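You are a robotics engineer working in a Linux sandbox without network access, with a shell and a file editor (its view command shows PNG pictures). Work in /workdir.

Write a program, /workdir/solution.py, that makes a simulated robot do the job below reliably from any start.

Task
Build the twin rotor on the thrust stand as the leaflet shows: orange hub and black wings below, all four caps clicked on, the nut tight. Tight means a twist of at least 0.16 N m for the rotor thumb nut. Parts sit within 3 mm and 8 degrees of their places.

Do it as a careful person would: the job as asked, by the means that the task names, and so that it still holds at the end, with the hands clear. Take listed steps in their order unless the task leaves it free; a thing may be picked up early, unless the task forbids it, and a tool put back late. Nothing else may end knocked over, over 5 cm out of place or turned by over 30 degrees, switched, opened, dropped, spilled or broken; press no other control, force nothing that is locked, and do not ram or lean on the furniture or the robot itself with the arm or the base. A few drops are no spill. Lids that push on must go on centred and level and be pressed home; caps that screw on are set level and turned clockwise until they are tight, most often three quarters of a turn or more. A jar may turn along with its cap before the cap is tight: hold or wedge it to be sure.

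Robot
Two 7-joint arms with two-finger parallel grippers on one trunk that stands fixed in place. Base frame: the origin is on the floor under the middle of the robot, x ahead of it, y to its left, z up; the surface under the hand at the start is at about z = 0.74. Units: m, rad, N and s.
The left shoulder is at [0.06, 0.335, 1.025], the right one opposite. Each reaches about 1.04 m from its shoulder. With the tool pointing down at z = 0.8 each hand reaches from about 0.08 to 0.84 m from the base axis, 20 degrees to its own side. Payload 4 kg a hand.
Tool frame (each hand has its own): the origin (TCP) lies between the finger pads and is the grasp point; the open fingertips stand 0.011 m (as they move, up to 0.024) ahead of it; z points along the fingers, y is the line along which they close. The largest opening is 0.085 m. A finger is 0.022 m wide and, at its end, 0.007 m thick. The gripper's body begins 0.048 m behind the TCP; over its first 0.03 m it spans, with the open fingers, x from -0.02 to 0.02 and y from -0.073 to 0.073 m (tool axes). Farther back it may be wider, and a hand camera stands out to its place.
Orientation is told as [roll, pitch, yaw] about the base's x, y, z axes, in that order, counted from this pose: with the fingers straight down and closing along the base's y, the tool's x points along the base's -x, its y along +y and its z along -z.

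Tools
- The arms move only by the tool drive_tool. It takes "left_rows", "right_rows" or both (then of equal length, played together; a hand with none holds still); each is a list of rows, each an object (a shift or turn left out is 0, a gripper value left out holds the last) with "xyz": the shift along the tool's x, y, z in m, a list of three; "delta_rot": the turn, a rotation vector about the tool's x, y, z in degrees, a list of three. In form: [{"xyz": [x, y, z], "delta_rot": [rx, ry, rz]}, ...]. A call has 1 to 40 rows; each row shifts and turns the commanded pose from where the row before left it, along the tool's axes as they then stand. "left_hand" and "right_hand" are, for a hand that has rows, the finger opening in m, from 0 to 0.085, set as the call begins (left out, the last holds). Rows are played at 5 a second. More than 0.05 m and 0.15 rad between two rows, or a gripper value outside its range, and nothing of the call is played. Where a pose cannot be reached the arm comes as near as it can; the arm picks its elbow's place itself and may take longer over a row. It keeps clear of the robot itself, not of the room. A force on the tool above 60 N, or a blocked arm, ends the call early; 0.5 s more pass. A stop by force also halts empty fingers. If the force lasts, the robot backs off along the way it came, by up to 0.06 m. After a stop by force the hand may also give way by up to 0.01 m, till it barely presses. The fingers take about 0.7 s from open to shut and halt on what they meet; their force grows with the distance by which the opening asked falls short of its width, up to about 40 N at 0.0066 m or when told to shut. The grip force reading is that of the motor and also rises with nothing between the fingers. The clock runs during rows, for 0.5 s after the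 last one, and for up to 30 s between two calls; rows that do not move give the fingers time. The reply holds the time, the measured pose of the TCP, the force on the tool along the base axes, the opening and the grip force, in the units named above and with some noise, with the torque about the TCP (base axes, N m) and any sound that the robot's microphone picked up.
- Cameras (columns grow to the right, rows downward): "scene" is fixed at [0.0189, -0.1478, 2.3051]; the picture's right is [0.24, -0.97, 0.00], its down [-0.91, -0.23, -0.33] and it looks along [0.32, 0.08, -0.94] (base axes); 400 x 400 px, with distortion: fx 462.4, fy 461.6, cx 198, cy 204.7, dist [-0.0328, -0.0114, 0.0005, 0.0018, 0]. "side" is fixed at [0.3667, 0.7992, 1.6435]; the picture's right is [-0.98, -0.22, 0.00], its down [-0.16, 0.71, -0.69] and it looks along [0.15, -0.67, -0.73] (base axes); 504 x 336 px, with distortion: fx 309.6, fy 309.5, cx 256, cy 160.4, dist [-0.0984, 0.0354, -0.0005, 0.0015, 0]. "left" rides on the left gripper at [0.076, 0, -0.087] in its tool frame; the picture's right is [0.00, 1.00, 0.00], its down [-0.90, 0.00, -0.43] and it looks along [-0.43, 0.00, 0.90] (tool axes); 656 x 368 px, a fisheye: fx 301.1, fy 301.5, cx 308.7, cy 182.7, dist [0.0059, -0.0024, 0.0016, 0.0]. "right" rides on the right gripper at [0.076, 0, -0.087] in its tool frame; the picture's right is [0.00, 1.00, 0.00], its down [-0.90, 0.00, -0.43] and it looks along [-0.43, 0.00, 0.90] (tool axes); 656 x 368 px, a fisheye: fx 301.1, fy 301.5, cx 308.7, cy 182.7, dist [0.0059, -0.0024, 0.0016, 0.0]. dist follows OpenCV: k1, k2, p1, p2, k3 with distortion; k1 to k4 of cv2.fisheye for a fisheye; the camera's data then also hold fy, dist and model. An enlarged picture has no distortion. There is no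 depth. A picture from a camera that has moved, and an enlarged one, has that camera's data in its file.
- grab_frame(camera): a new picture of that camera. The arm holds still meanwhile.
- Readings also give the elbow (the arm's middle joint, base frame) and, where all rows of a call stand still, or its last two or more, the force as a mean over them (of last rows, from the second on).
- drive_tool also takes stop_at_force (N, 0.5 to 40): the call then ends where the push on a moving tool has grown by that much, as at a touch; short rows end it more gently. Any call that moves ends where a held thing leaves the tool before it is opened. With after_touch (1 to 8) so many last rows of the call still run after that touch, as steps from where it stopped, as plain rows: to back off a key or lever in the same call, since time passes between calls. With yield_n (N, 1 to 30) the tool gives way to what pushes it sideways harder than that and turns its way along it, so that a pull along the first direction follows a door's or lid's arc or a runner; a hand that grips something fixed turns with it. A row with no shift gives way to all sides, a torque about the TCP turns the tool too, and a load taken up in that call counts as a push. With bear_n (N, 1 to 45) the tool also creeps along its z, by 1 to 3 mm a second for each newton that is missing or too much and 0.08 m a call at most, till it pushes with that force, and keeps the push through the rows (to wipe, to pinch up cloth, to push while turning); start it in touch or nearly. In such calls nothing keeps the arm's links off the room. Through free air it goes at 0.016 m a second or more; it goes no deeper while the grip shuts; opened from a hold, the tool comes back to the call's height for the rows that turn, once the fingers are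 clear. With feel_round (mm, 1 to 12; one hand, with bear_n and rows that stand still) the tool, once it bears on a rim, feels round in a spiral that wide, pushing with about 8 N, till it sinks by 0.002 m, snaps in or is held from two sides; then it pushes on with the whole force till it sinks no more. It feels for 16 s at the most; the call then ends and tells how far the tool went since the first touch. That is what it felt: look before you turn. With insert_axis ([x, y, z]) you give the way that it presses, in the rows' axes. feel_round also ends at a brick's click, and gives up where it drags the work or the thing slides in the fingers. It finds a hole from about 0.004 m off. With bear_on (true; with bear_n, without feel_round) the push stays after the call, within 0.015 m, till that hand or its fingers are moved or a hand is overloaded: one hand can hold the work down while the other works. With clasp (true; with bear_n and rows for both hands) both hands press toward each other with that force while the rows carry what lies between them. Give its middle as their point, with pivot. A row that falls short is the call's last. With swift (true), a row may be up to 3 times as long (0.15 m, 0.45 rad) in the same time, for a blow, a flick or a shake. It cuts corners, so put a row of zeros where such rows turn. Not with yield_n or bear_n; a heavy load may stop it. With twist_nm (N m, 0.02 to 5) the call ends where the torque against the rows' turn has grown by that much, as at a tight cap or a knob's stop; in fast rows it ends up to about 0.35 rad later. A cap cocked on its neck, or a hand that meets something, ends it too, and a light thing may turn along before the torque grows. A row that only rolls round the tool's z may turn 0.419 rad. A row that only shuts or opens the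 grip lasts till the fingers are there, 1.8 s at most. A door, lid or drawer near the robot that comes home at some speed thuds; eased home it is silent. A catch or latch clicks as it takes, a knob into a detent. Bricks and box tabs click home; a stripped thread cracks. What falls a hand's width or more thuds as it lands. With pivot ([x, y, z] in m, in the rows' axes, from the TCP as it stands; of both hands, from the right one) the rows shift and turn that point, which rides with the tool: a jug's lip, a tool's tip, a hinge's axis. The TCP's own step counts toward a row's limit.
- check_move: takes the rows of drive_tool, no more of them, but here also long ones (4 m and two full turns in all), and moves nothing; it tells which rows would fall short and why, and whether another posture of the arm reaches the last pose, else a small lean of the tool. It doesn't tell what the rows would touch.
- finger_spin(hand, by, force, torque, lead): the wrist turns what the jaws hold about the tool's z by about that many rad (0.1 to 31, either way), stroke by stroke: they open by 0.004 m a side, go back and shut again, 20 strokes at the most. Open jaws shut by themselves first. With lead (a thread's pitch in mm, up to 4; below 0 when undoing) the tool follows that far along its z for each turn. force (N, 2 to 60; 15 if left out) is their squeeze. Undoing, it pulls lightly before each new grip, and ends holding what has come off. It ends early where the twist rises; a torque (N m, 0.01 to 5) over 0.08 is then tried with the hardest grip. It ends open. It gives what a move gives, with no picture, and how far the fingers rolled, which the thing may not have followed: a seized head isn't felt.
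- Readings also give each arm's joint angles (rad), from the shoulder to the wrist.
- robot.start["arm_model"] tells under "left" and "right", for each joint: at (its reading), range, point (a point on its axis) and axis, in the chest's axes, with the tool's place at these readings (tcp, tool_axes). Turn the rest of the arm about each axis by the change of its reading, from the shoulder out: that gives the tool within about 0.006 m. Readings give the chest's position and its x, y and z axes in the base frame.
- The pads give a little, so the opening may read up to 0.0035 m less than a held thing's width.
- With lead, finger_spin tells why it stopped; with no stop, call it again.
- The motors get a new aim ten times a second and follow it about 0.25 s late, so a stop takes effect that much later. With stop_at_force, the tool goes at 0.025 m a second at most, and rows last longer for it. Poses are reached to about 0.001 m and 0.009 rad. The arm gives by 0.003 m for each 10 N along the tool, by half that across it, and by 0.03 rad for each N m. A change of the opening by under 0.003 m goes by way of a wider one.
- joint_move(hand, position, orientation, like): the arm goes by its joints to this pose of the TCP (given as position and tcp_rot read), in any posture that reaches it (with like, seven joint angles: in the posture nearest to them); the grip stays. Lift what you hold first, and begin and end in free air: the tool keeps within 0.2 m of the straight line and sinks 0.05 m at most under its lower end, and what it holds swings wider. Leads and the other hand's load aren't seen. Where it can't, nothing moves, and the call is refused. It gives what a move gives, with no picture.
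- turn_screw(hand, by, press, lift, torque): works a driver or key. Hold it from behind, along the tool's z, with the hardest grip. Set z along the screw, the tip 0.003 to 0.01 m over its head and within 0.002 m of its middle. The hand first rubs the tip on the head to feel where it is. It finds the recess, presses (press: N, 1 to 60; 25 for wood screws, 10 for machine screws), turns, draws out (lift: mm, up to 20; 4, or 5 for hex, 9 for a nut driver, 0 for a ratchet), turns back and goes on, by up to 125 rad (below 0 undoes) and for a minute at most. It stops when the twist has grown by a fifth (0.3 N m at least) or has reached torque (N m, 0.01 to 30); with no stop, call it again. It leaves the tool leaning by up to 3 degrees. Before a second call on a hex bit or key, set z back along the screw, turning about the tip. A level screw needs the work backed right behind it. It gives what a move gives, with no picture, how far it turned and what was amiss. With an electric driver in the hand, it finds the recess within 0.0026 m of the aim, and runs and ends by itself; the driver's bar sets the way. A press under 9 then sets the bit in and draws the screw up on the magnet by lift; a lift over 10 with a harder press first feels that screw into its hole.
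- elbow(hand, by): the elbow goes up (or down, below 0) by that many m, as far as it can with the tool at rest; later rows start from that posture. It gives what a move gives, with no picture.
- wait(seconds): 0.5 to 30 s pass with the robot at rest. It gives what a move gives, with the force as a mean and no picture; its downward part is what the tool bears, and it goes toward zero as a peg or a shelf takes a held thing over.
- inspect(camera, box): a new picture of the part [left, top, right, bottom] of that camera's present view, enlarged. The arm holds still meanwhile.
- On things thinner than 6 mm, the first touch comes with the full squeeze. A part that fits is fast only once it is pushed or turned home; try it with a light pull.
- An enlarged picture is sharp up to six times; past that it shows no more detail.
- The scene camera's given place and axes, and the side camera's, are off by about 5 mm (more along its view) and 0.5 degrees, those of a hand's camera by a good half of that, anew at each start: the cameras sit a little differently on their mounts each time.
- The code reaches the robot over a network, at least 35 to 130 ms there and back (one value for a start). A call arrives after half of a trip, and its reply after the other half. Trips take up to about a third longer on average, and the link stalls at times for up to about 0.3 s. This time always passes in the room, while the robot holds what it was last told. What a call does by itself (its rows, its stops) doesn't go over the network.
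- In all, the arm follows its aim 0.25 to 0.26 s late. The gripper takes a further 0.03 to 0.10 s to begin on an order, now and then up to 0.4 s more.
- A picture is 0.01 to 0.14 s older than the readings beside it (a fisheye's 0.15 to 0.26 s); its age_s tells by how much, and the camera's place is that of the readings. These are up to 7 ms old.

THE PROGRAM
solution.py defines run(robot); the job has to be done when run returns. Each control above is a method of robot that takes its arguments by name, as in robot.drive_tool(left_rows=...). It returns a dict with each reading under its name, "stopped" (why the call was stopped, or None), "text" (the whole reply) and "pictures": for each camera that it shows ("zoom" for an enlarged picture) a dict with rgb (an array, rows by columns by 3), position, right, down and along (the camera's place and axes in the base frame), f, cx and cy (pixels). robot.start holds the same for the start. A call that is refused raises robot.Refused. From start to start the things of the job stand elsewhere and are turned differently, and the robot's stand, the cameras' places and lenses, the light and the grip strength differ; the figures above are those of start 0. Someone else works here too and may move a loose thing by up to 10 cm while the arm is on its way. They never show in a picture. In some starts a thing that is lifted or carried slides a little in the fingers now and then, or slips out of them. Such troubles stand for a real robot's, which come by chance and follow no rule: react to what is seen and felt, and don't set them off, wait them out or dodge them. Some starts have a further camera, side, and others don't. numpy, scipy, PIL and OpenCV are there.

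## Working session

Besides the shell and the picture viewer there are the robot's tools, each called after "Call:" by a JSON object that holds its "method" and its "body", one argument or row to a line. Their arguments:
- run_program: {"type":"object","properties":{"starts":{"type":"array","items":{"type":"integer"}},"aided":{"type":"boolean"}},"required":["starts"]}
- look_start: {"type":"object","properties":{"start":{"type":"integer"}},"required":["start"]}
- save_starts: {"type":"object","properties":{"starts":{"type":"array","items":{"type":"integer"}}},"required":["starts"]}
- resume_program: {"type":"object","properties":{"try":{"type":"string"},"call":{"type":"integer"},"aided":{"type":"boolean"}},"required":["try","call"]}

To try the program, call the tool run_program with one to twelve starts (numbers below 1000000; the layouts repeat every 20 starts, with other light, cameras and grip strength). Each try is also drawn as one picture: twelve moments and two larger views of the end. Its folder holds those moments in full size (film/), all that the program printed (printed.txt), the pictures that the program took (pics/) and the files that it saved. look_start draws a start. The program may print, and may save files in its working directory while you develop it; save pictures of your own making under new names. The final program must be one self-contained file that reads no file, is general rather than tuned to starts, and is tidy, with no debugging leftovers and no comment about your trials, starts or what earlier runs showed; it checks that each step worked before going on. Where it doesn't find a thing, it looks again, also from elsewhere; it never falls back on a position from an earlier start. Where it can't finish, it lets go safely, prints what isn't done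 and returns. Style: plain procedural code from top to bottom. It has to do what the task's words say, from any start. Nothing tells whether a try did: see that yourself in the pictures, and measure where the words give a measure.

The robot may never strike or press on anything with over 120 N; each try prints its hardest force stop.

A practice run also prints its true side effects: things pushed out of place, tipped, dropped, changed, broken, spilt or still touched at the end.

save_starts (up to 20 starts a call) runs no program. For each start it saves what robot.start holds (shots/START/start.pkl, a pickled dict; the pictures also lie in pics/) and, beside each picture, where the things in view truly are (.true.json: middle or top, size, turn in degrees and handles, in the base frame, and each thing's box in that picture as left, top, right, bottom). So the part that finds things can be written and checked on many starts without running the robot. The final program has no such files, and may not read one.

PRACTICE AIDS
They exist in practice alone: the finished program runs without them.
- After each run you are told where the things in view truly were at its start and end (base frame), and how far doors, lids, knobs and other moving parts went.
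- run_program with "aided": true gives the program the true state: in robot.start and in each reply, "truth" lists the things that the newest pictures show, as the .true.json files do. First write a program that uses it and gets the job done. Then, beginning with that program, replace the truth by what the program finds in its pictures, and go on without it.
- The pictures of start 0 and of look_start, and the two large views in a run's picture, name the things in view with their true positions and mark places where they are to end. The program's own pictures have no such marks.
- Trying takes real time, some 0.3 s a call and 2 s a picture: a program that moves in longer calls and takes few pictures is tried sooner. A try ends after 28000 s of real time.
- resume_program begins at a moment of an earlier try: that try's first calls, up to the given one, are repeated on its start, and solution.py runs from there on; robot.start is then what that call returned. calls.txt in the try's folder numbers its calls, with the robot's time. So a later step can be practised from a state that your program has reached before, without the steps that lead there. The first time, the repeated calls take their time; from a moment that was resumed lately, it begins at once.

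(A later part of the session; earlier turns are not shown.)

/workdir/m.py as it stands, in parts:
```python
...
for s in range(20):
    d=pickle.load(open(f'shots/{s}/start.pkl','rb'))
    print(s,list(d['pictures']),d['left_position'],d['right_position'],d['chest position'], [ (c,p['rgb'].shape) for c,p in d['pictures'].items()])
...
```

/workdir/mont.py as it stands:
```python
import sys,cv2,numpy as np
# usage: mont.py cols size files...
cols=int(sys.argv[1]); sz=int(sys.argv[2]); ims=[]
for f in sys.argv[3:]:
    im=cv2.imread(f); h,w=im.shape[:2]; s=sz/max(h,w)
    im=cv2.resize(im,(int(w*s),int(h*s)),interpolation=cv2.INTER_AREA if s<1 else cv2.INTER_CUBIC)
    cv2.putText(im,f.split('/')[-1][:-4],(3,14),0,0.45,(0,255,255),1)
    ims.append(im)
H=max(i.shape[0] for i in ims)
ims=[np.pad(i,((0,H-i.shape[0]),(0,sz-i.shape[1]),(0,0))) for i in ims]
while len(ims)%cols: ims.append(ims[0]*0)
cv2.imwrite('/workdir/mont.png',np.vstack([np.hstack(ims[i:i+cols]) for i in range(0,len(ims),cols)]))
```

View /workdir/mont.png

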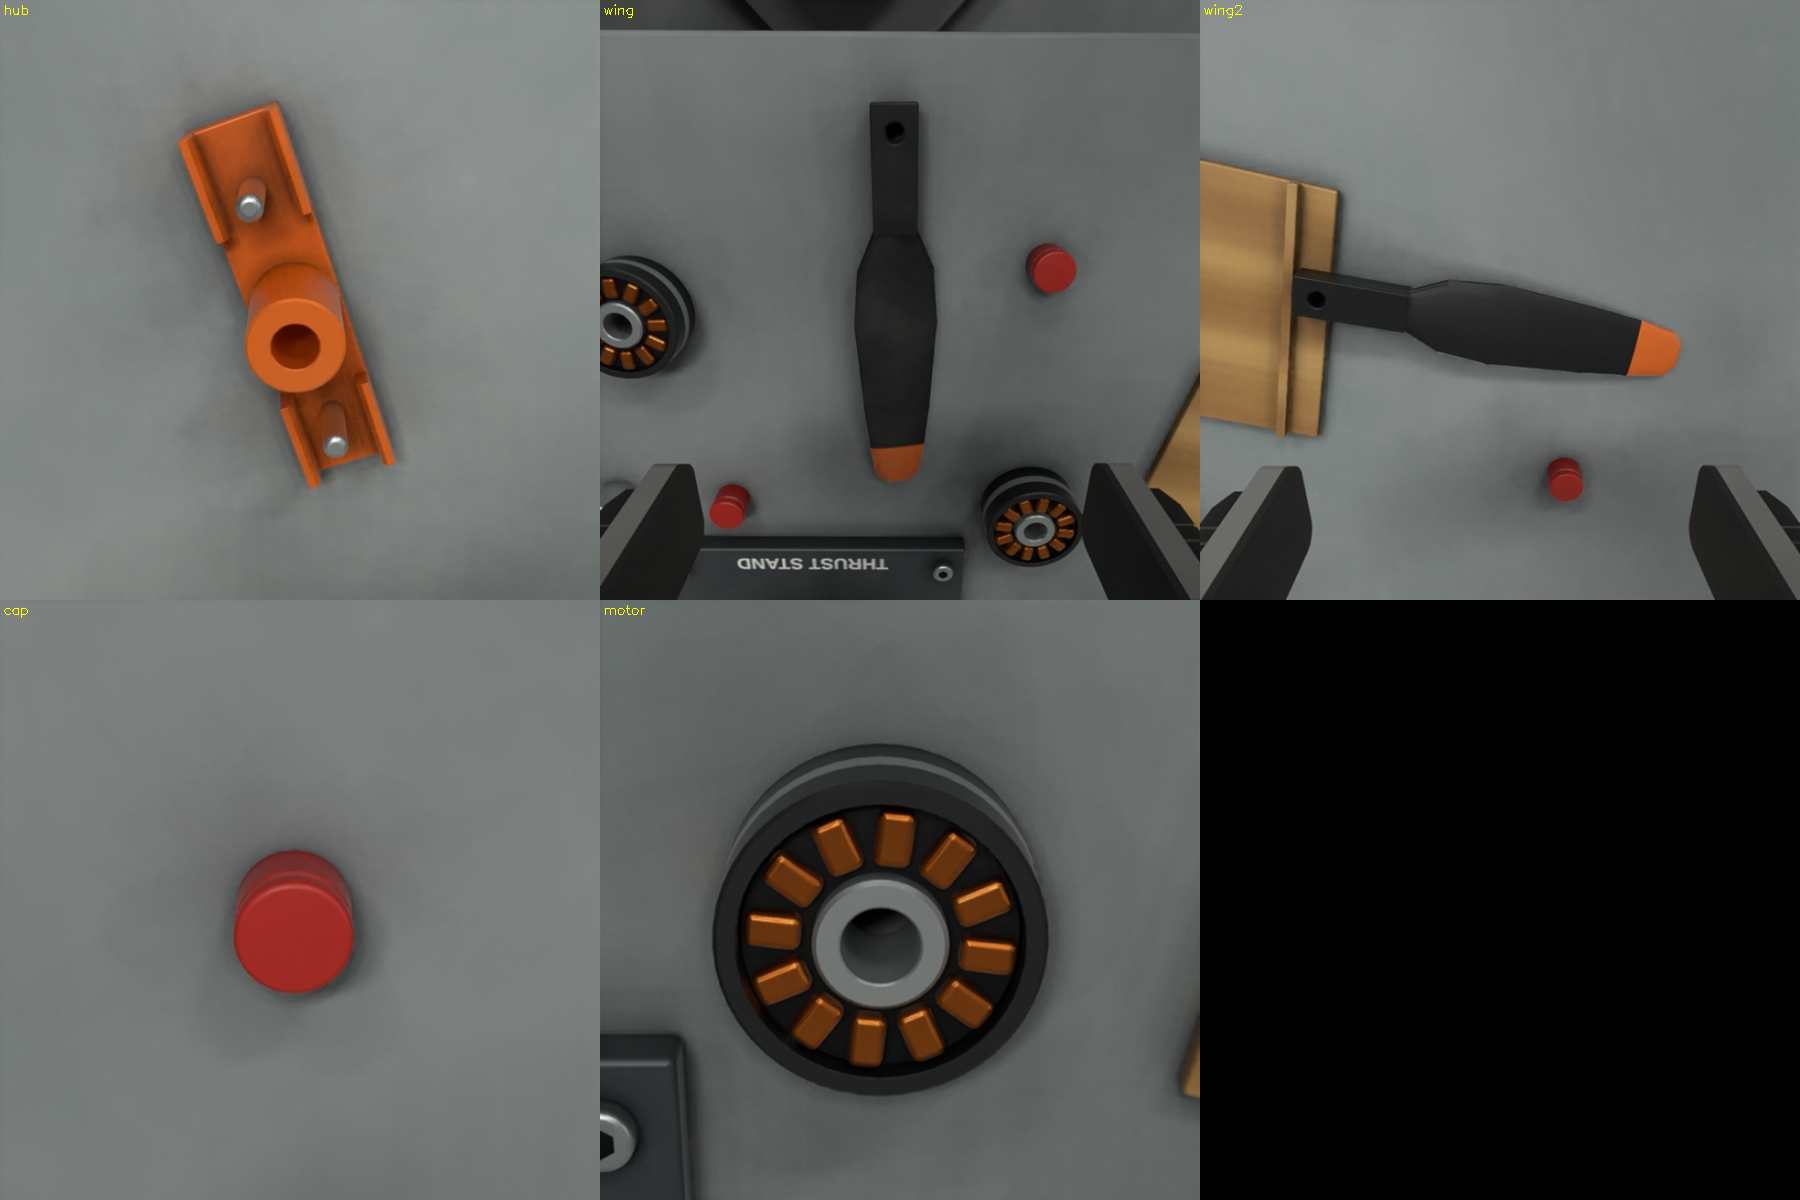

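View /workdir/runs/004_start0/film.png

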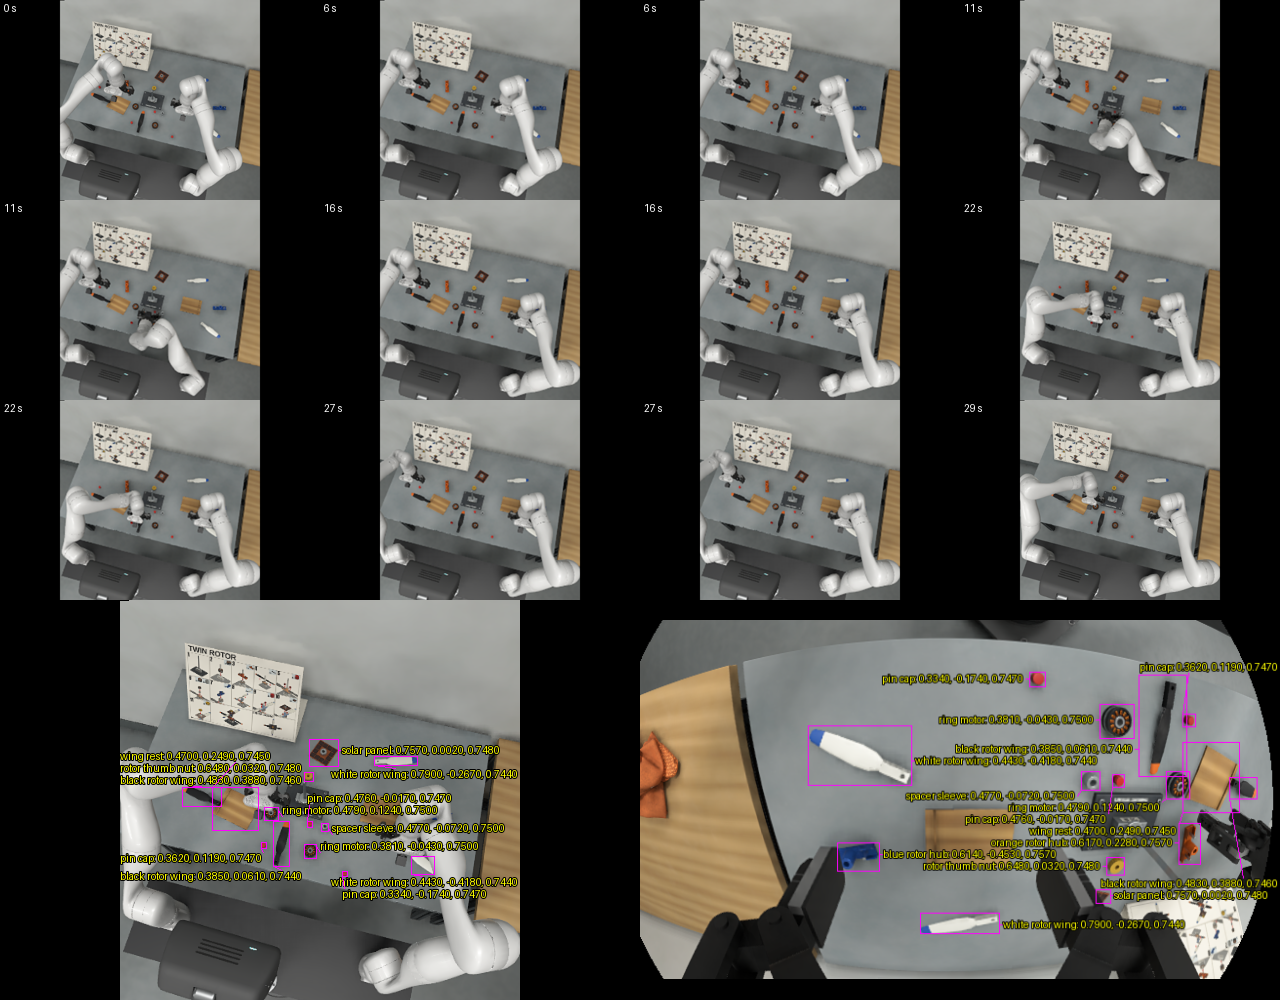

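```bash
cd /workdir; cat > base.py <<'E'
import numpy as np, cv2, pickle
from scipy.spatial.transform import Rotation as Rot
R0 = np.diag([-1.0, 1.0, -1.0])
S = {}
CMD = {}
def upd(r):
    S.update({k: v for k, v in r.items() if k != 'pictures'}); return r
def pose(h):
    return np.array(S[h + '_position']), Rot.from_euler('xyz', S[h + '_tcp_rot']).as_matrix() @ R0
def ori(yaw=0, pitch=0, roll=0):
    return Rot.from_euler('xyz', [roll, pitch, yaw], degrees=True).as_matrix() @ R0
def go(robot, h, p, yaw=None, pitch=None, hand=None, step=0.045, settle=0, **kw):
    p0, Ra = pose(h)
    y0, t0 = CMD.get(h, (0, 0))
    yaw = y0 if yaw is None else yaw
    pitch = t0 if pitch is None else pitch
    p = np.array(p, float)
    n = int(max(1, np.ceil(np.linalg.norm(p - p0) / step), np.ceil(np.hypot(yaw - y0, pitch - t0) / 7.5)))
    rows = []
    for i in range(1, n + 1):
        Rb = ori(y0 + (yaw - y0) * i / n, t0 + (pitch - t0) * i / n)
        rows.append({'xyz': (Ra.T @ (p - p0) / n).tolist(), 'delta_rot': Rot.from_matrix(Ra.T @ Rb).as_rotvec(degrees=True).tolist()})
        Ra = Rb
    rows += [{'xyz': [0, 0, 0]}] * settle
    CMD[h] = (yaw, pitch)
    while rows:
        a = {h + '_rows': rows[:40]}
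        if hand is not None: a[h + '_hand'] = hand
        r = upd(robot.drive_tool(**a, **kw)); rows = rows[40:]
    q, Rq = pose(h)
    print('go', h, np.round(p, 3), yaw, pitch, 'err mm', np.round((q - p) * 1000, 1), 'mrad', np.round(Rot.from_matrix(Rq @ Ra.T).as_rotvec() * 1000), r['stopped'], 'j', S[h + '_joint angles'], 't', S['t'])
    return r
def save(name, pic, h=None):
    pic = dict(pic)
    if h: pic['tool'] = pose(h); pic['hand'] = h; pic['width'] = S[h + '_width']
    cv2.imwrite(name + '.png', pic['rgb'][:, :, ::-1]); pickle.dump(pic, open(name + '.pkl', 'wb'))
CAMP = np.array([0.076, 0, -0.087])
CAMR = np.array([[0, 1, 0], [-0.902, 0, -0.4315], [-0.4315, 0, 0.902]]).T
def zoom(robot, h, P, rad, name):
    p, R = pose(h); c = robot.start['pictures'][h]
    x, y, z = CAMR.T @ (R.T @ (np.array(P) - p) - CAMP)
    r = np.hypot(x, y); th = np.arctan2(r, z)
    u, v = c['cx'] + c['f'] * th * x / r, c['cy'] + c['f'] * th * y / r
    half = min(183, c['f'] * np.arctan(rad / np.hypot(r, z)))
    u = np.clip(u, half, 656 - half); v = np.clip(v, half, 368 - half)
    r = upd(robot.inspect(camera=h, box=[int(u - half), int(v - half), int(u + half), int(v + half)]))
    save(name, r['pictures']['zoom'], h); return r
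def view(robot, h, P, dist, yaw, pitch, rad, name, off=-8):
    R = ori(yaw, pitch)
    d = R @ CAMR @ np.array([0, np.sin(np.radians(off)), np.cos(np.radians(off))])
    go(robot, h, np.array(P) - dist * d - R @ CAMP, yaw, pitch, settle=3)
    return zoom(robot, h, P, rad, name)
E
cat base.py > solution.py; cat >> solution.py <<'E'
def run(robot):
    upd(robot.start)
    C=[0.565,0.005,0.80]
    go(robot,'left',[0.40,0.40,1.12])
    k=0
    for yaw,pitch,d in [(0,0,.32),(0,-30,.32),(45,-10,.32),(90,-10,.32),(90,15,.32),(135,0,.32),(180,10,.32),(180,-10,.4)]:
        view(robot,'right',C,d,yaw,pitch,0.13,f'sr{k}'); k+=1
    go(robot,'right',[0.45,-0.1,1.1],90,0)
    for k,(P,rad) in enumerate([([0.477,-0.072,0.75],.03),([0.648,0.032,0.748],.03),([0.757,0.002,0.748],.07)]):
        view(robot,'right',P,0.36,90,0,rad,f'p{k}a')
        view(robot,'right',P,0.36,60,-20,rad,f'p{k}b')
    go(robot,'right',[0.5,-0.3,1.1],0,0)
    for k,(P,rad) in enumerate([([0.614,-0.453,0.757],.06),([0.443,-0.418,0.744],.09)]):
        view(robot,'right',P,0.22,10,15,rad,f'q{k}a')
        view(robot,'right',P,0.22,10,-30,rad,f'q{k}b')
        view(robot,'right',P,0.22,100,15,rad,f'q{k}c')
        view(robot,'right',P,0.22,160,-10,rad,f'q{k}d')
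    go(robot,'right',[0.42,-0.2,1.1],90,0)
    go(robot,'right',[0.42,-0.1,1.15],90,-60)
    go(robot,'left',[0.42,0.2,1.08],0,0,settle=3)
    zoom(robot,'right',[0.42,0.2,1.17],0.2,'g0')
    go(robot,'left',[0.42,0.2,1.08],90,0,settle=3,hand=0.02)
    zoom(robot,'right',[0.42,0.2,1.17],0.2,'g1')
    go(robot,'left',[0.42,0.2,1.08],180,0,settle=3,hand=0.0)
    zoom(robot,'right',[0.42,0.2,1.17],0.2,'g2')
    go(robot,'left',[0.42,0.2,1.08],270,0,settle=3,hand=0.05)
    zoom(robot,'right',[0.42,0.2,1.17],0.2,'g3')
    print(robot.check_move(left_rows=[{'xyz':[0.6,0,0]},{'delta_rot':[0,0,-170]}]))
E
```

```text
(no output)
```

Call:
{"method": "run_program", "body": {
  "starts": [0],
  "aided": true
}}

```text
start 0: the program crashed; ended at 13 s after 10 calls; force stops 0; side effects: none; picture: runs/005_start0/film.png
truly, at the start (base frame, m): ring motor middle [0.381, -0.043, 0.75], turned 1.0 degrees; orange rotor hub middle [0.617, 0.228, 0.757], turned 19.0 degrees; black rotor wing middle [0.385, 0.061, 0.744], turned 1.0 degrees; black rotor wing middle [0.483, 0.388, 0.746], turned 78.0 degrees; spacer sleeve middle [0.477, -0.072, 0.75], turned 12.0 degrees; ring motor middle [0.479, 0.124, 0.75], turned 113.0 degrees; blue rotor hub middle [0.614, -0.453, 0.757], turned 102.0 degrees; white rotor wing middle [0.443, -0.418, 0.744], turned -115.0 degrees; white rotor wing middle [0.79, -0.267, 0.744], turned -72.0 degrees; solar panel middle [0.757, 0.002, 0.748], turned -19.0 degrees; pin cap middle [0.56, 0.419, 0.747], turned 77.0 degrees; pin cap middle [0.362, 0.119, 0.747], turned -121.0 degrees; pin cap middle [0.334, -0.174, 0.747], turned 17.0 degrees; pin cap middle [0.476, -0.017, 0.747], turned -136.0 degrees; rotor thumb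 nut middle [0.648, 0.032, 0.748], turned -130.0 degrees; wing rest middle [0.47, 0.249, 0.745], turned 78.0 degrees
truly, at the end (base frame, m): ring motor middle [0.381, -0.043, 0.75], turned 1.0 degrees; orange rotor hub middle [0.617, 0.228, 0.757], turned 19.0 degrees; black rotor wing middle [0.385, 0.061, 0.744], turned 1.0 degrees; black rotor wing middle [0.483, 0.388, 0.746], turned 78.0 degrees; spacer sleeve middle [0.477, -0.072, 0.75], turned 12.0 degrees; ring motor middle [0.479, 0.124, 0.75], turned 113.0 degrees; blue rotor hub middle [0.614, -0.453, 0.757], turned 102.0 degrees; white rotor wing middle [0.443, -0.418, 0.744], turned -115.0 degrees; white rotor wing middle [0.79, -0.267, 0.744], turned -72.0 degrees; solar panel middle [0.757, 0.002, 0.748], turned -19.0 degrees; pin cap middle [0.56, 0.419, 0.747], turned 77.0 degrees; pin cap middle [0.362, 0.119, 0.747], turned -121.0 degrees; pin cap middle [0.334, -0.174, 0.747], turned 17.0 degrees; pin cap middle [0.476, -0.017, 0.747], turned -136.0 degrees; rotor thumb nut middle [0.648, 0.032, 0.748], turned -130.0 degrees; wing rest middle [0.585, -0.255, 0.745], turned -90.0 degrees
go left [0.4  0.4  1.12] 0 0 err mm [ 0.4 -1.   0.5] mrad [-4. -2. -2.] None j [-1.216, 0.265, -1.3, 1.511, 0.253, 1.555, 3.063] t 2.6
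go right [0.544 0.005 1.018] 0 0 err mm [ 0.3  0.1 -1.6] mrad [0. 0. 0.] None j [0.325, 0.81, -0.74, 0.892, 0.511, 1.587, 2.264] t 5.0
go right [0.438 0.005 0.979] 0 -30 err mm [0.3 0.1 1.1] mrad [-0. -0. -2.] None j [0.625, 0.387, -0.48, 1.799, 0.843, 0.899, 1.576] t 7.3
go right [ 0.524 -0.036  1.011] 45 -10 err mm [-0.6 -0.7  0.9] mrad [-1.  1.  4.] None j [-0.026, 0.712, -1.105, 1.333, 0.672, 1.297, 2.887] t 10.0
go right [ 0.565 -0.053  1.011] 90 -10 err mm [-18.2   8.1   0.5] mrad [   8.   -3. -332.] None j [0.023, 1.358, -2.199, 1.234, 1.578, 2.047, 3.061] t 12.4
Traceback (most recent call last):
  File "solution.py", line 59, in run
    view(robot,'right',C,d,yaw,pitch,0.13,f'sr{k}'); k+=1
    ~~~~^^^^^^^^^^^^^^^^^^^^^^^^^^^^^^^^^^^^^^^^^^^
  File "solution.py", line 51, in view
    go(robot, h, np.array(P) - dist * d - R @ CAMP, yaw, pitch, settle=3)
    ~~^^^^^^^^^^^^^^^^^^^^^^^^^^^^^^^^^^^^^^^^^^^^^^^^^^^^^^^^^^^^^^^^^^^
  File "solution.py", line 29, in go
    r = upd(robot.drive_tool(**a, **kw)); rows = rows[40:]
            ~~~~~~~~~~~~~~~~^^^^^^^^^^^
Refused: row 1 steps farther than a row can; nothing moved
```

```bash
cd /workdir/runs/005_start0; cut -c1-1500 printed.txt; python3 ../../mont.py 4 480 sr?.png g?.png
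```

```text
go left [0.4  0.4  1.12] 0 0 err mm [ 0.4 -1.   0.5] mrad [-4. -2. -2.] None j [-1.216, 0.265, -1.3, 1.511, 0.253, 1.555, 3.063] t 2.6
go right [0.544 0.005 1.018] 0 0 err mm [ 0.3  0.1 -1.6] mrad [0. 0. 0.] None j [0.325, 0.81, -0.74, 0.892, 0.511, 1.587, 2.264] t 5.0
go right [0.438 0.005 0.979] 0 -30 err mm [0.3 0.1 1.1] mrad [-0. -0. -2.] None j [0.625, 0.387, -0.48, 1.799, 0.843, 0.899, 1.576] t 7.3
go right [ 0.524 -0.036  1.011] 45 -10 err mm [-0.6 -0.7  0.9] mrad [-1.  1.  4.] None j [-0.026, 0.712, -1.105, 1.333, 0.672, 1.297, 2.887] t 10.0
go right [ 0.565 -0.053  1.011] 90 -10 err mm [-18.2   8.1   0.5] mrad [   8.   -3. -332.] None j [0.023, 1.358, -2.199, 1.234, 1.578, 2.047, 3.061] t 12.4
Traceback (most recent call last):
  File "solution.py", line 59, in run
    view(robot,'right',C,d,yaw,pitch,0.13,f'sr{k}'); k+=1
    ~~~~^^^^^^^^^^^^^^^^^^^^^^^^^^^^^^^^^^^^^^^^^^^
  File "solution.py", line 51, in view
    go(robot, h, np.array(P) - dist * d - R @ CAMP, yaw, pitch, settle=3)
    ~~^^^^^^^^^^^^^^^^^^^^^^^^^^^^^^^^^^^^^^^^^^^^^^^^^^^^^^^^^^^^^^^^^^^
  File "solution.py", line 29, in go
    r = upd(robot.drive_tool(**a, **kw)); rows = rows[40:]
            ~~~~~~~~~~~~~~~~^^^^^^^^^^^
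Refused: row 1 steps farther than a row can; nothing moved[ WARN:0@0.110] global loadsave.cpp:275 findDecoder imread_('g?.png'): can't open/read file: check file path/integrity
Traceback (most recent call last):
  File "/workdir/runs/005_start0/../../mont.py", line 5, in <module>
    im=cv2.imread(f); h,w=im.shape[:2]; s=sz/max(h,w)
                          ^^^^^^^^
AttributeError: 'NoneType' object has no attribute 'shape'
```

```bash
cd /workdir; sed -i "s/^import numpy as np, cv2, pickle/import numpy as np, cv2, pickle, time\nT0=time.time()/; s/'t', S\['t'\])/'t', S['t'], 'real', round(time.time()-T0,1))/" base.py
cat base.py > solution.py; cat >> solution.py <<'E'
def run(robot):
    upd(robot.start)
    print(robot.check_move(left_rows=[{'xyz':[-0.6,0,0]},{'delta_rot':[0,0,-170]}])['text'])
    print(robot.check_move(left_rows=[{'xyz':[-0.1,0,0]},{'delta_rot':[0,0,170]}]))
    C=[0.565,0.005,0.80]
    go(robot,'left',[0.40,0.40,1.12],-90)
    k=0
    for yaw,pitch,d in [(0,0,.32),(0,-30,.32),(-45,-10,.32),(-90,-10,.32),(-90,15,.32),(-135,0,.32),(-180,10,.32),(-270,-10,.4)]:
        view(robot,'right',C,d,yaw,pitch,0.13,f'sr{k}'); k+=1
    go(robot,'right',[0.45,-0.1,1.1],-90,0)
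    for k,(P,rad) in enumerate([([0.477,-0.072,0.75],.03),([0.648,0.032,0.748],.03),([0.757,0.002,0.748],.07)]):
        view(robot,'right',P,0.36,-90,0,rad,f'p{k}a')
        view(robot,'right',P,0.38,-60,-20,rad,f'p{k}b')
    go(robot,'right',[0.5,-0.3,1.1],0,0)
    for k,(P,rad) in enumerate([([0.614,-0.453,0.757],.06),([0.443,-0.418,0.744],.09)]):
        view(robot,'right',P,0.22,-10,15,rad,f'q{k}a')
        view(robot,'right',P,0.22,-10,-30,rad,f'q{k}b')
        view(robot,'right',P,0.22,-100,15,rad,f'q{k}c')
        view(robot,'right',P,0.22,-160,-10,rad,f'q{k}d')
    go(robot,'right',[0.42,-0.2,1.1],-270,0)
    go(robot,'right',[0.42,-0.1,1.15],-270,-60)
    go(robot,'left',[0.42,0.2,1.08],0,0,settle=3)
    zoom(robot,'right',[0.42,0.2,1.17],0.2,'g0')
    go(robot,'left',[0.42,0.2,1.08],-90,0,settle=3,hand=0.02)
    zoom(robot,'right',[0.42,0.2,1.17],0.2,'g1')
    go(robot,'left',[0.42,0.2,1.08],-180,0,settle=3,hand=0.0)
    zoom(robot,'right',[0.42,0.2,1.17],0.2,'g2')
    go(robot,'left',[0.42,0.2,1.08],-270,0,settle=3,hand=0.05)
    zoom(robot,'right',[0.42,0.2,1.17],0.2,'g3')
E
```

```text
(no output)
```

Call:
{"method": "run_program", "body": {
  "starts": [0],
  "aided": true
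}}

```text
start 0: the program crashed; ended at 38 s after 29 calls; force stops 0; side effects: none; picture: runs/006_start0/film.png
truly, at the start (base frame, m): ring motor middle [0.381, -0.043, 0.75], turned 1.0 degrees; orange rotor hub middle [0.617, 0.228, 0.757], turned 19.0 degrees; black rotor wing middle [0.385, 0.061, 0.744], turned 1.0 degrees; black rotor wing middle [0.483, 0.388, 0.746], turned 78.0 degrees; spacer sleeve middle [0.477, -0.072, 0.75], turned 12.0 degrees; ring motor middle [0.479, 0.124, 0.75], turned 113.0 degrees; blue rotor hub middle [0.614, -0.453, 0.757], turned 102.0 degrees; white rotor wing middle [0.443, -0.418, 0.744], turned -115.0 degrees; white rotor wing middle [0.79, -0.267, 0.744], turned -72.0 degrees; solar panel middle [0.757, 0.002, 0.748], turned -19.0 degrees; pin cap middle [0.56, 0.419, 0.747], turned 77.0 degrees; pin cap middle [0.362, 0.119, 0.747], turned -121.0 degrees; pin cap middle [0.334, -0.174, 0.747], turned 17.0 degrees; pin cap middle [0.476, -0.017, 0.747], turned -136.0 degrees; rotor thumb nut middle [0.648, 0.032, 0.748], turned -130.0 degrees; wing rest middle [0.47, 0.249, 0.745], turned 78.0 degrees
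truly, at the end (base frame, m): ring motor middle [0.381, -0.043, 0.75], turned 1.0 degrees; orange rotor hub middle [0.617, 0.228, 0.757], turned 19.0 degrees; black rotor wing middle [0.385, 0.061, 0.744], turned 1.0 degrees; black rotor wing middle [0.483, 0.388, 0.746], turned 78.0 degrees; spacer sleeve middle [0.477, -0.072, 0.75], turned 12.0 degrees; ring motor middle [0.479, 0.124, 0.75], turned 113.0 degrees; blue rotor hub middle [0.614, -0.453, 0.757], turned 102.0 degrees; white rotor wing middle [0.443, -0.418, 0.744], turned -115.0 degrees; white rotor wing middle [0.79, -0.267, 0.744], turned -72.0 degrees; solar panel middle [0.757, 0.002, 0.748], turned -19.0 degrees; pin cap middle [0.56, 0.419, 0.747], turned 77.0 degrees; pin cap middle [0.362, 0.119, 0.747], turned -121.0 degrees; pin cap middle [0.334, -0.174, 0.747], turned 17.0 degrees; pin cap middle [0.476, -0.017, 0.747], turned -136.0 degrees; rotor thumb nut middle [0.648, 0.032, 0.748], turned -130.0 degrees; wing rest middle [0.47, 0.249, 0.745], turned 78.0 degrees
 0.063 1.011] -90 -10 err mm [ 0.1  1.2 -0.6] mrad [1. 0. 9.] None j [0.717, 1.136, -0.213, 0.073, 0.353, 2.046, 0.906] t 13.2 real 25.3
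go right [ 0.565 -0.032  1.016] -90 15 err mm [-0.4 -0.3 -0. ] mrad [-7. -2. -4.] None j [0.185, 0.653, -0.45, 1.126, 0.054, 1.279, 1.019] t 15.7 real 30.8
go right [0.58  0.02  1.018] -135 0 err mm [-0.2 -0.5  0.6] mrad [ 2. -2.  0.] None j [0.539, 0.84, -0.161, 0.67, 0.119, 1.634, 0.147] t 18.4 real 35.6
go right [0.547 0.005 1.018] -180 10 err mm [ 0.3 -0.5  0.1] mrad [ 0.  4. -2.] None j [0.665, 0.6, 0.024, 1.124, 0.093, 1.281, -0.667] t 21.1 real 41.2
go right [ 0.565 -0.09   1.082] -270 -10 err mm [-0.4  0.7 -0.3] mrad [1. 2. 1.] None j [0.49, 0.564, 0.283, 1.0, -0.319, 1.553, -1.824] t 25.0 real 47.1
go right [ 0.45 -0.1   1.1 ] -90 0 err mm [-0.1  0.1  0.8] mrad [ 5. -5. -0.] None j [0.293, 0.356, -0.361, 1.271, 0.122, 1.529, 0.934] t 30.7 real 54.8
go right [ 0.477 -0.039  1.006] -90 0 err mm [ 1.  -0.1 -0.4] mrad [-5.  0. -1.] None j [0.405, 0.538, -0.349, 1.299, 0.185, 1.34, 0.819] t 32.5 real 56.7
go right [0.412 0.041 0.995] -60 -20 err mm [-0.7 -1.  -0.3] mrad [-1.  5. -1.] None j [0.801, 0.658, -0.372, 1.19, 0.506, 1.546, 0.904] t 34.8 real 60.4
go right [0.648 0.065 1.004] -90 0 err mm [-45.9  -5.4  -0.2] mrad [-64.  -8. 102.] None j [0.644, 1.162, -0.298, 0.028, 0.358, 1.983, 1.042] t 36.9 real 64.3
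go right [0.583 0.145 0.993] -60 -20 err mm [ 17.6 -82.5   9.2] mrad [ 274.   81. -419.] None j [0.651, 1.168, -0.297, 0.019, 0.36, 1.984, 1.04] t 37.7 real 67.5
Traceback (most recent call last):
  File "solution.py", line 65, in run
    view(robot,'right',P,0.36,-90,0,rad,f'p{k}a')
    ~~~~^^^^^^^^^^^^^^^^^^^^^^^^^^^^^^^^^^^^^^^^^
  File "solution.py", line 52, in view
    go(robot, h, np.array(P) - dist * d - R @ CAMP, yaw, pitch, settle=3)
    ~~^^^^^^^^^^^^^^^^^^^^^^^^^^^^^^^^^^^^^^^^^^^^^^^^^^^^^^^^^^^^^^^^^^^
  File "solution.py", line 30, in go
    r = upd(robot.drive_tool(**a, **kw)); rows = rows[40:]
            ~~~~~~~~~~~~~~~~^^^^^^^^^^^
Refused: row 1 steps farther than a row can; nothing moved
```

```bash
cd /workdir/runs/006_start0; cut -c1-600 printed.txt; python3 ../../mont.py 4 480 sr?.png g?.png
```

```text
left hand would fall short: row 1, 2 (row 1: joint 6 at its end (1 is at the shoulder); short by 0.389 m and 0.0 rad; no clear posture reaches the last pose from here)
{'stopped': None, 'text': 'left hand would fall short: row 2 (row 2: joint 6, 7 at its end (1 is at the shoulder); short by 0.001 m and 2.025 rad; another posture of the arm reaches the last pose)', 'left hand would fall short': 'row 2 (row 2: joint 6, 7 at its end (1 is at the shoulder); short by 0.001 m and 2.025 rad; another posture of the arm reaches the last pose)', 'truth': [{'name': 'ring motor', 'centre': [0.381, -0.043, 0.75], 'size': [0.044, 0.044, 0.02], 'yaw': 1.0, 'tilt': 0, 'foot_top_z': [0.74, 0.76]}, {'name': 'orange rotor hub', 'centre': [0.617, 0.228, 0.757], 'size': [0.092, 
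go left [0.4  0.4  1.12] -90 0 err mm [  9.8 -81.3   1. ] mrad [ -5.  -6. 533.] None j [-0.756, 0.932, -2.138, 1.511, 0.878, 2.049, 3.056] t 3.3 real 6.2
go right [0.544 0.005 1.018] 0 0 err mm [ 0.8  0.5 -1.6] mrad [0. 0. 0.] None j [0.325, 0.812, -0.74, 0.89, 0.511, 1.587, 2.265] t 5.7 real 9.1
go right [0.438 0.005 0.979] 0 -30 err mm [ 0.1 -0.4  1. ] mrad [ 2. -0.  1.] None j [0.628, 0.384, -0.471, 1.803, 0.838, 0.892, 1.583] t 7.9 real 15.0
go right [0.524 0.046 1.011] -45 -10 err mm [-1.1 -0.9  1.1] mrad [-0. -0.  3.] None j [0.613, 0.756, -0.384, 0.909, 0.435, 1.538, 1.436] t 10.6 real 20.1
go right [0.565 0.063 1.011] -90 -10 err mm [ 0.1  1.2 -0.6] mrad [1. 0. 9.] None j [0.717, 1.136, -0.213, 0.073, 0.353, 2.046, 0.906] t 13.2 real 25.3
go right [ 0.565 -0.032  1.016] -90 15 err mm [-0.4 -0.3 -0. ] mrad [-7. -2. -4.] None j [0.185, 0.653, -0.45, 1.126, 0.054, 1.279, 1.019] t 15.7 real 30.8
go right [0.58  0.02  1.018] -135 0 err mm [-0.2 -0.5  0.6] mrad [ 2. -2.  0.] None j [0.539, 0.84, -0.161, 0.67, 0.119, 1.634, 0.147] t 18.4 real 35.6
go right [0.547 0.005 1.018] -180 10 err mm [ 0.3 -0.5  0.1] mrad [ 0.  4. -2.] None j [0.665, 0.6, 0.024, 1.124, 0.093, 1.281, -0.667] t 21.1 real 41.2
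go right [ 0.565 -0.09   1.082] -270 -10 err mm [-0.4  0.7 -0.3] mrad [1. 2. 1.] None j [0.49, 0.564, 0.283, 1.0, -0.319, 1.553, -1.824] t 25.0 real 47.1
go right [ 0.45 -0.1   1.1 ] -90 0 err mm [-0.1  0.1  0.8] mrad [ 5. -5. -0.] None j [0.293, 0.356, -0.361, 1.271, 0.122, 1.529, 0.934] t 30.7 real 54.8
go right [ 0.477 -0.039  1.006] -90 0 err mm [ 1.  -0.1 -0.4] mrad [-5.  0. -1.] None j [0.405, 0.538, -0.349, 1.299, 0.185, 1.34, 0.819] t 32.5 real 56.7
go right [0.412 0.041 0.995] -60 -20 err mm [-0.7 -1.  -0.3] mrad [-1.  5. -1.] None j [0.801, 0.658, -0.372, 1.19, 0.506, 1.546, 0.904] t 34.8 real 60.4
go right [0.648 0.065 1.004] -90 0 err mm [-45.9  -5.4  -0.2] mrad [-64.  -8. 102.] None j [0.644, 1.162, -0.298, 0.028, 0.358, 1.983, 1.042] t 36.9 real 64.3
go right [0.583 0.145 0.993] -60 -20 err mm [ 17.6 -82.5   9.2] mrad [ 274.   81. -419.] None j [0.651, 1.168, -0.297, 0.019, 0.36, 1.984, 1.04] t 37.7 real 67.5
Traceback (most recent call last):
  File "solution.py", line 65, in run
    view(robot,'right',P,0.36,-90,0,rad,f'p{k}a')
    ~~~~^^^^^^^^^^^^^^^^^^^^^^^^^^^^^^^^^^^^^^^^^
  File "solution.py", line 52, in view
    go(robot, h, np.array(P) - dist * d - R @ CAMP, yaw, pitch, settle=3)
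    ~~^^^^^^^^^^^^^^^^^^^^^^^^^^^^^^^^^^^^^^^^^^^^^^^^^^^^^^^^^^^^^^^^^^^
  File "solution.py", line 30, in go
    r = upd(robot.drive_tool(**a, **kw)); rows = rows[40:]
            ~~~~~~~~~~~~~~~~^^^^^^^^^^^
Refused: row 1 steps farther than a row can; nothing moved[ WARN:0@0.162] global loadsave.cpp:275 findDecoder imread_('g?.png'): can't open/read file: check file path/integrity
Traceback (most recent call last):
  File "/workdir/runs/006_start0/../../mont.py", line 5, in <module>
    im=cv2.imread(f); h,w=im.shape[:2]; s=sz/max(h,w)
                          ^^^^^^^^
AttributeError: 'NoneType' object has no attribute 'shape'
```

```bash
cd /workdir; cat > geo.py <<'E'
import numpy as np, cv2, pickle
def project(c,P):
    d=np.asarray(P)-c['position']; x,y,z=d@c['right'],d@c['down'],d@c['along']
    m=c.get('model')
    if m=='fisheye':
        r=np.hypot(x,y)+1e-12; th=np.arctan2(r,z); k=c['dist']; t=th*(1+k[0]*th**2+k[1]*th**4+k[2]*th**6)
        return np.stack([c['cx']+c['f']*t*x/r, c['cy']+c['fy']*t*y/r],-1)
    x=x/z;y=y/z
    if m=='radial':
        k=c['dist']; r2=x*x+y*y; s=1+k[0]*r2+k[1]*r2*r2
        x,y=x*s+2*k[2]*x*y+k[3]*(r2+2*x*x), y*s+k[2]*(r2+2*y*y)+2*k[3]*x*y
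    return np.stack([c['cx']+c['f']*x, c['cy']+c.get('fy',c['f'])*y],-1)
def ortho(c,z=0.745,res=0.002,x0=0.15,x1=1.05,y0=-0.7,y1=0.7):
    X,Y=np.meshgrid(np.arange(x1,x0,-res),np.arange(y1,y0,-res),indexing='ij')
    uv=project(c,np.stack([X,Y,X*0+z],-1)).astype(np.float32)
    return cv2.remap(c['rgb'],uv[...,0],uv[...,1],cv2.INTER_CUBIC)
E
python3 - <<'E'
from geo import *
ims=[]
for s in range(20):
    d=pickle.load(open(f'shots/{s}/start.pkl','rb'))
    im=ortho(d['pictures']['scene'],res=0.003).copy()
    for x in np.arange(0.2,1.05,0.1): cv2.line(im,(0,int((1.05-x)/.003)),(8,int((1.05-x)/.003)),(255,255,0)); cv2.circle(im,(int(.7/.003),int((1.05-x)/.003)),1,(255,255,0))
    cv2.putText(im,str(s),(12,20),0,0.6,(255,255,0),2)
    ims.append(im)
cv2.imwrite('mont.png',np.vstack([np.hstack(ims[i*4:i*4+4]) for i in range(5)])[:,:,::-1])
E
```

```text
(no output)
```

View /workdir/mont.png

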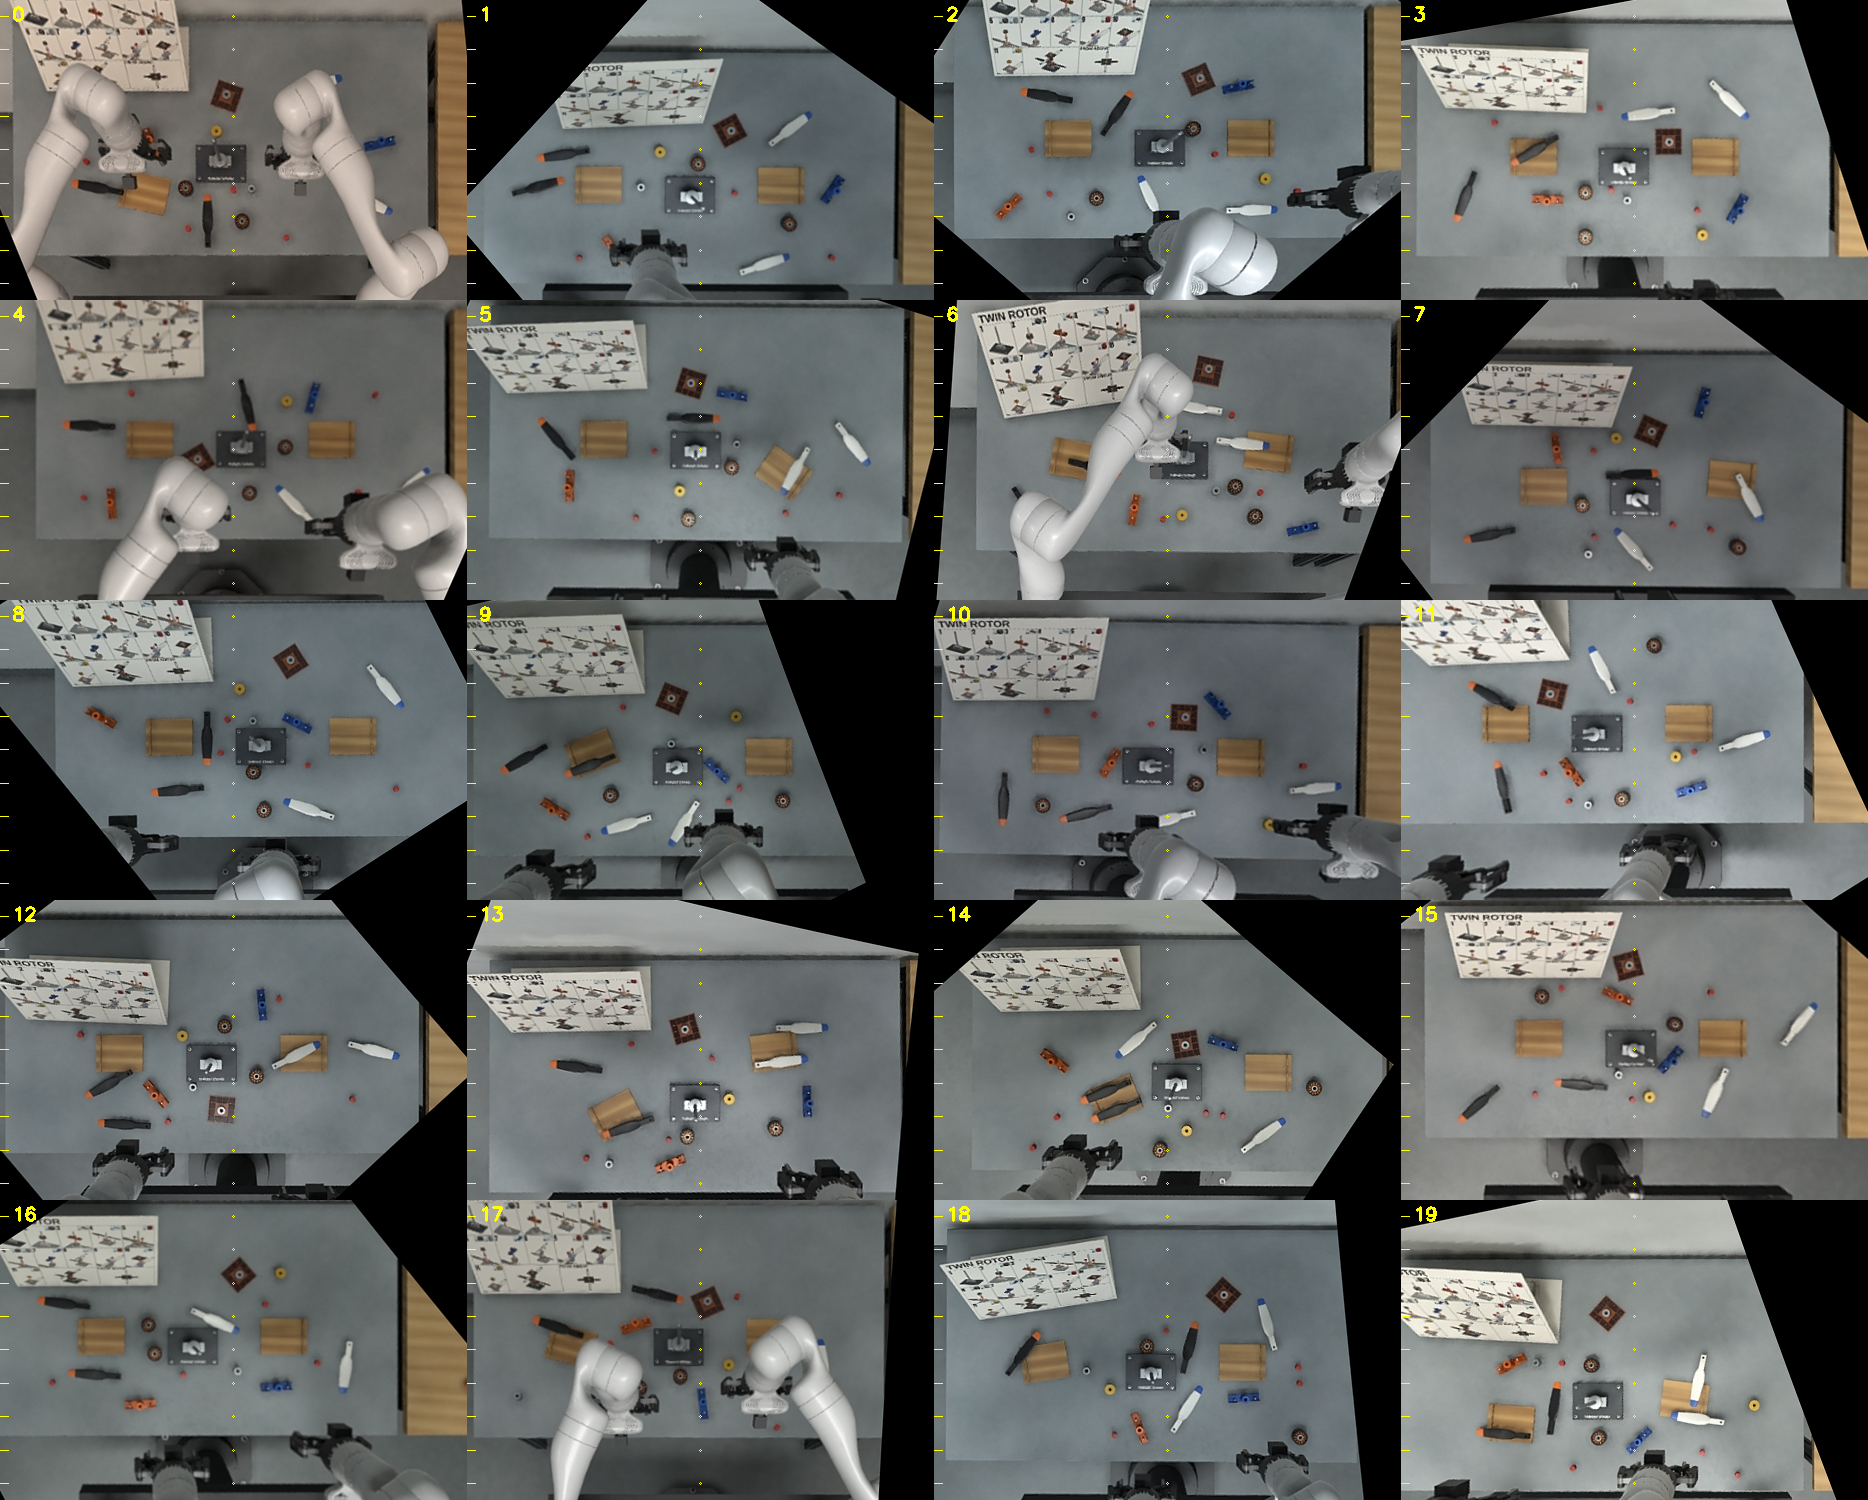

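```bash
cd /workdir/runs/006_start0; python3 ../../mont.py 4 490 sr?.png p0a.png p0b.png p1a.png p1b.png
```

```text
(no output)
```

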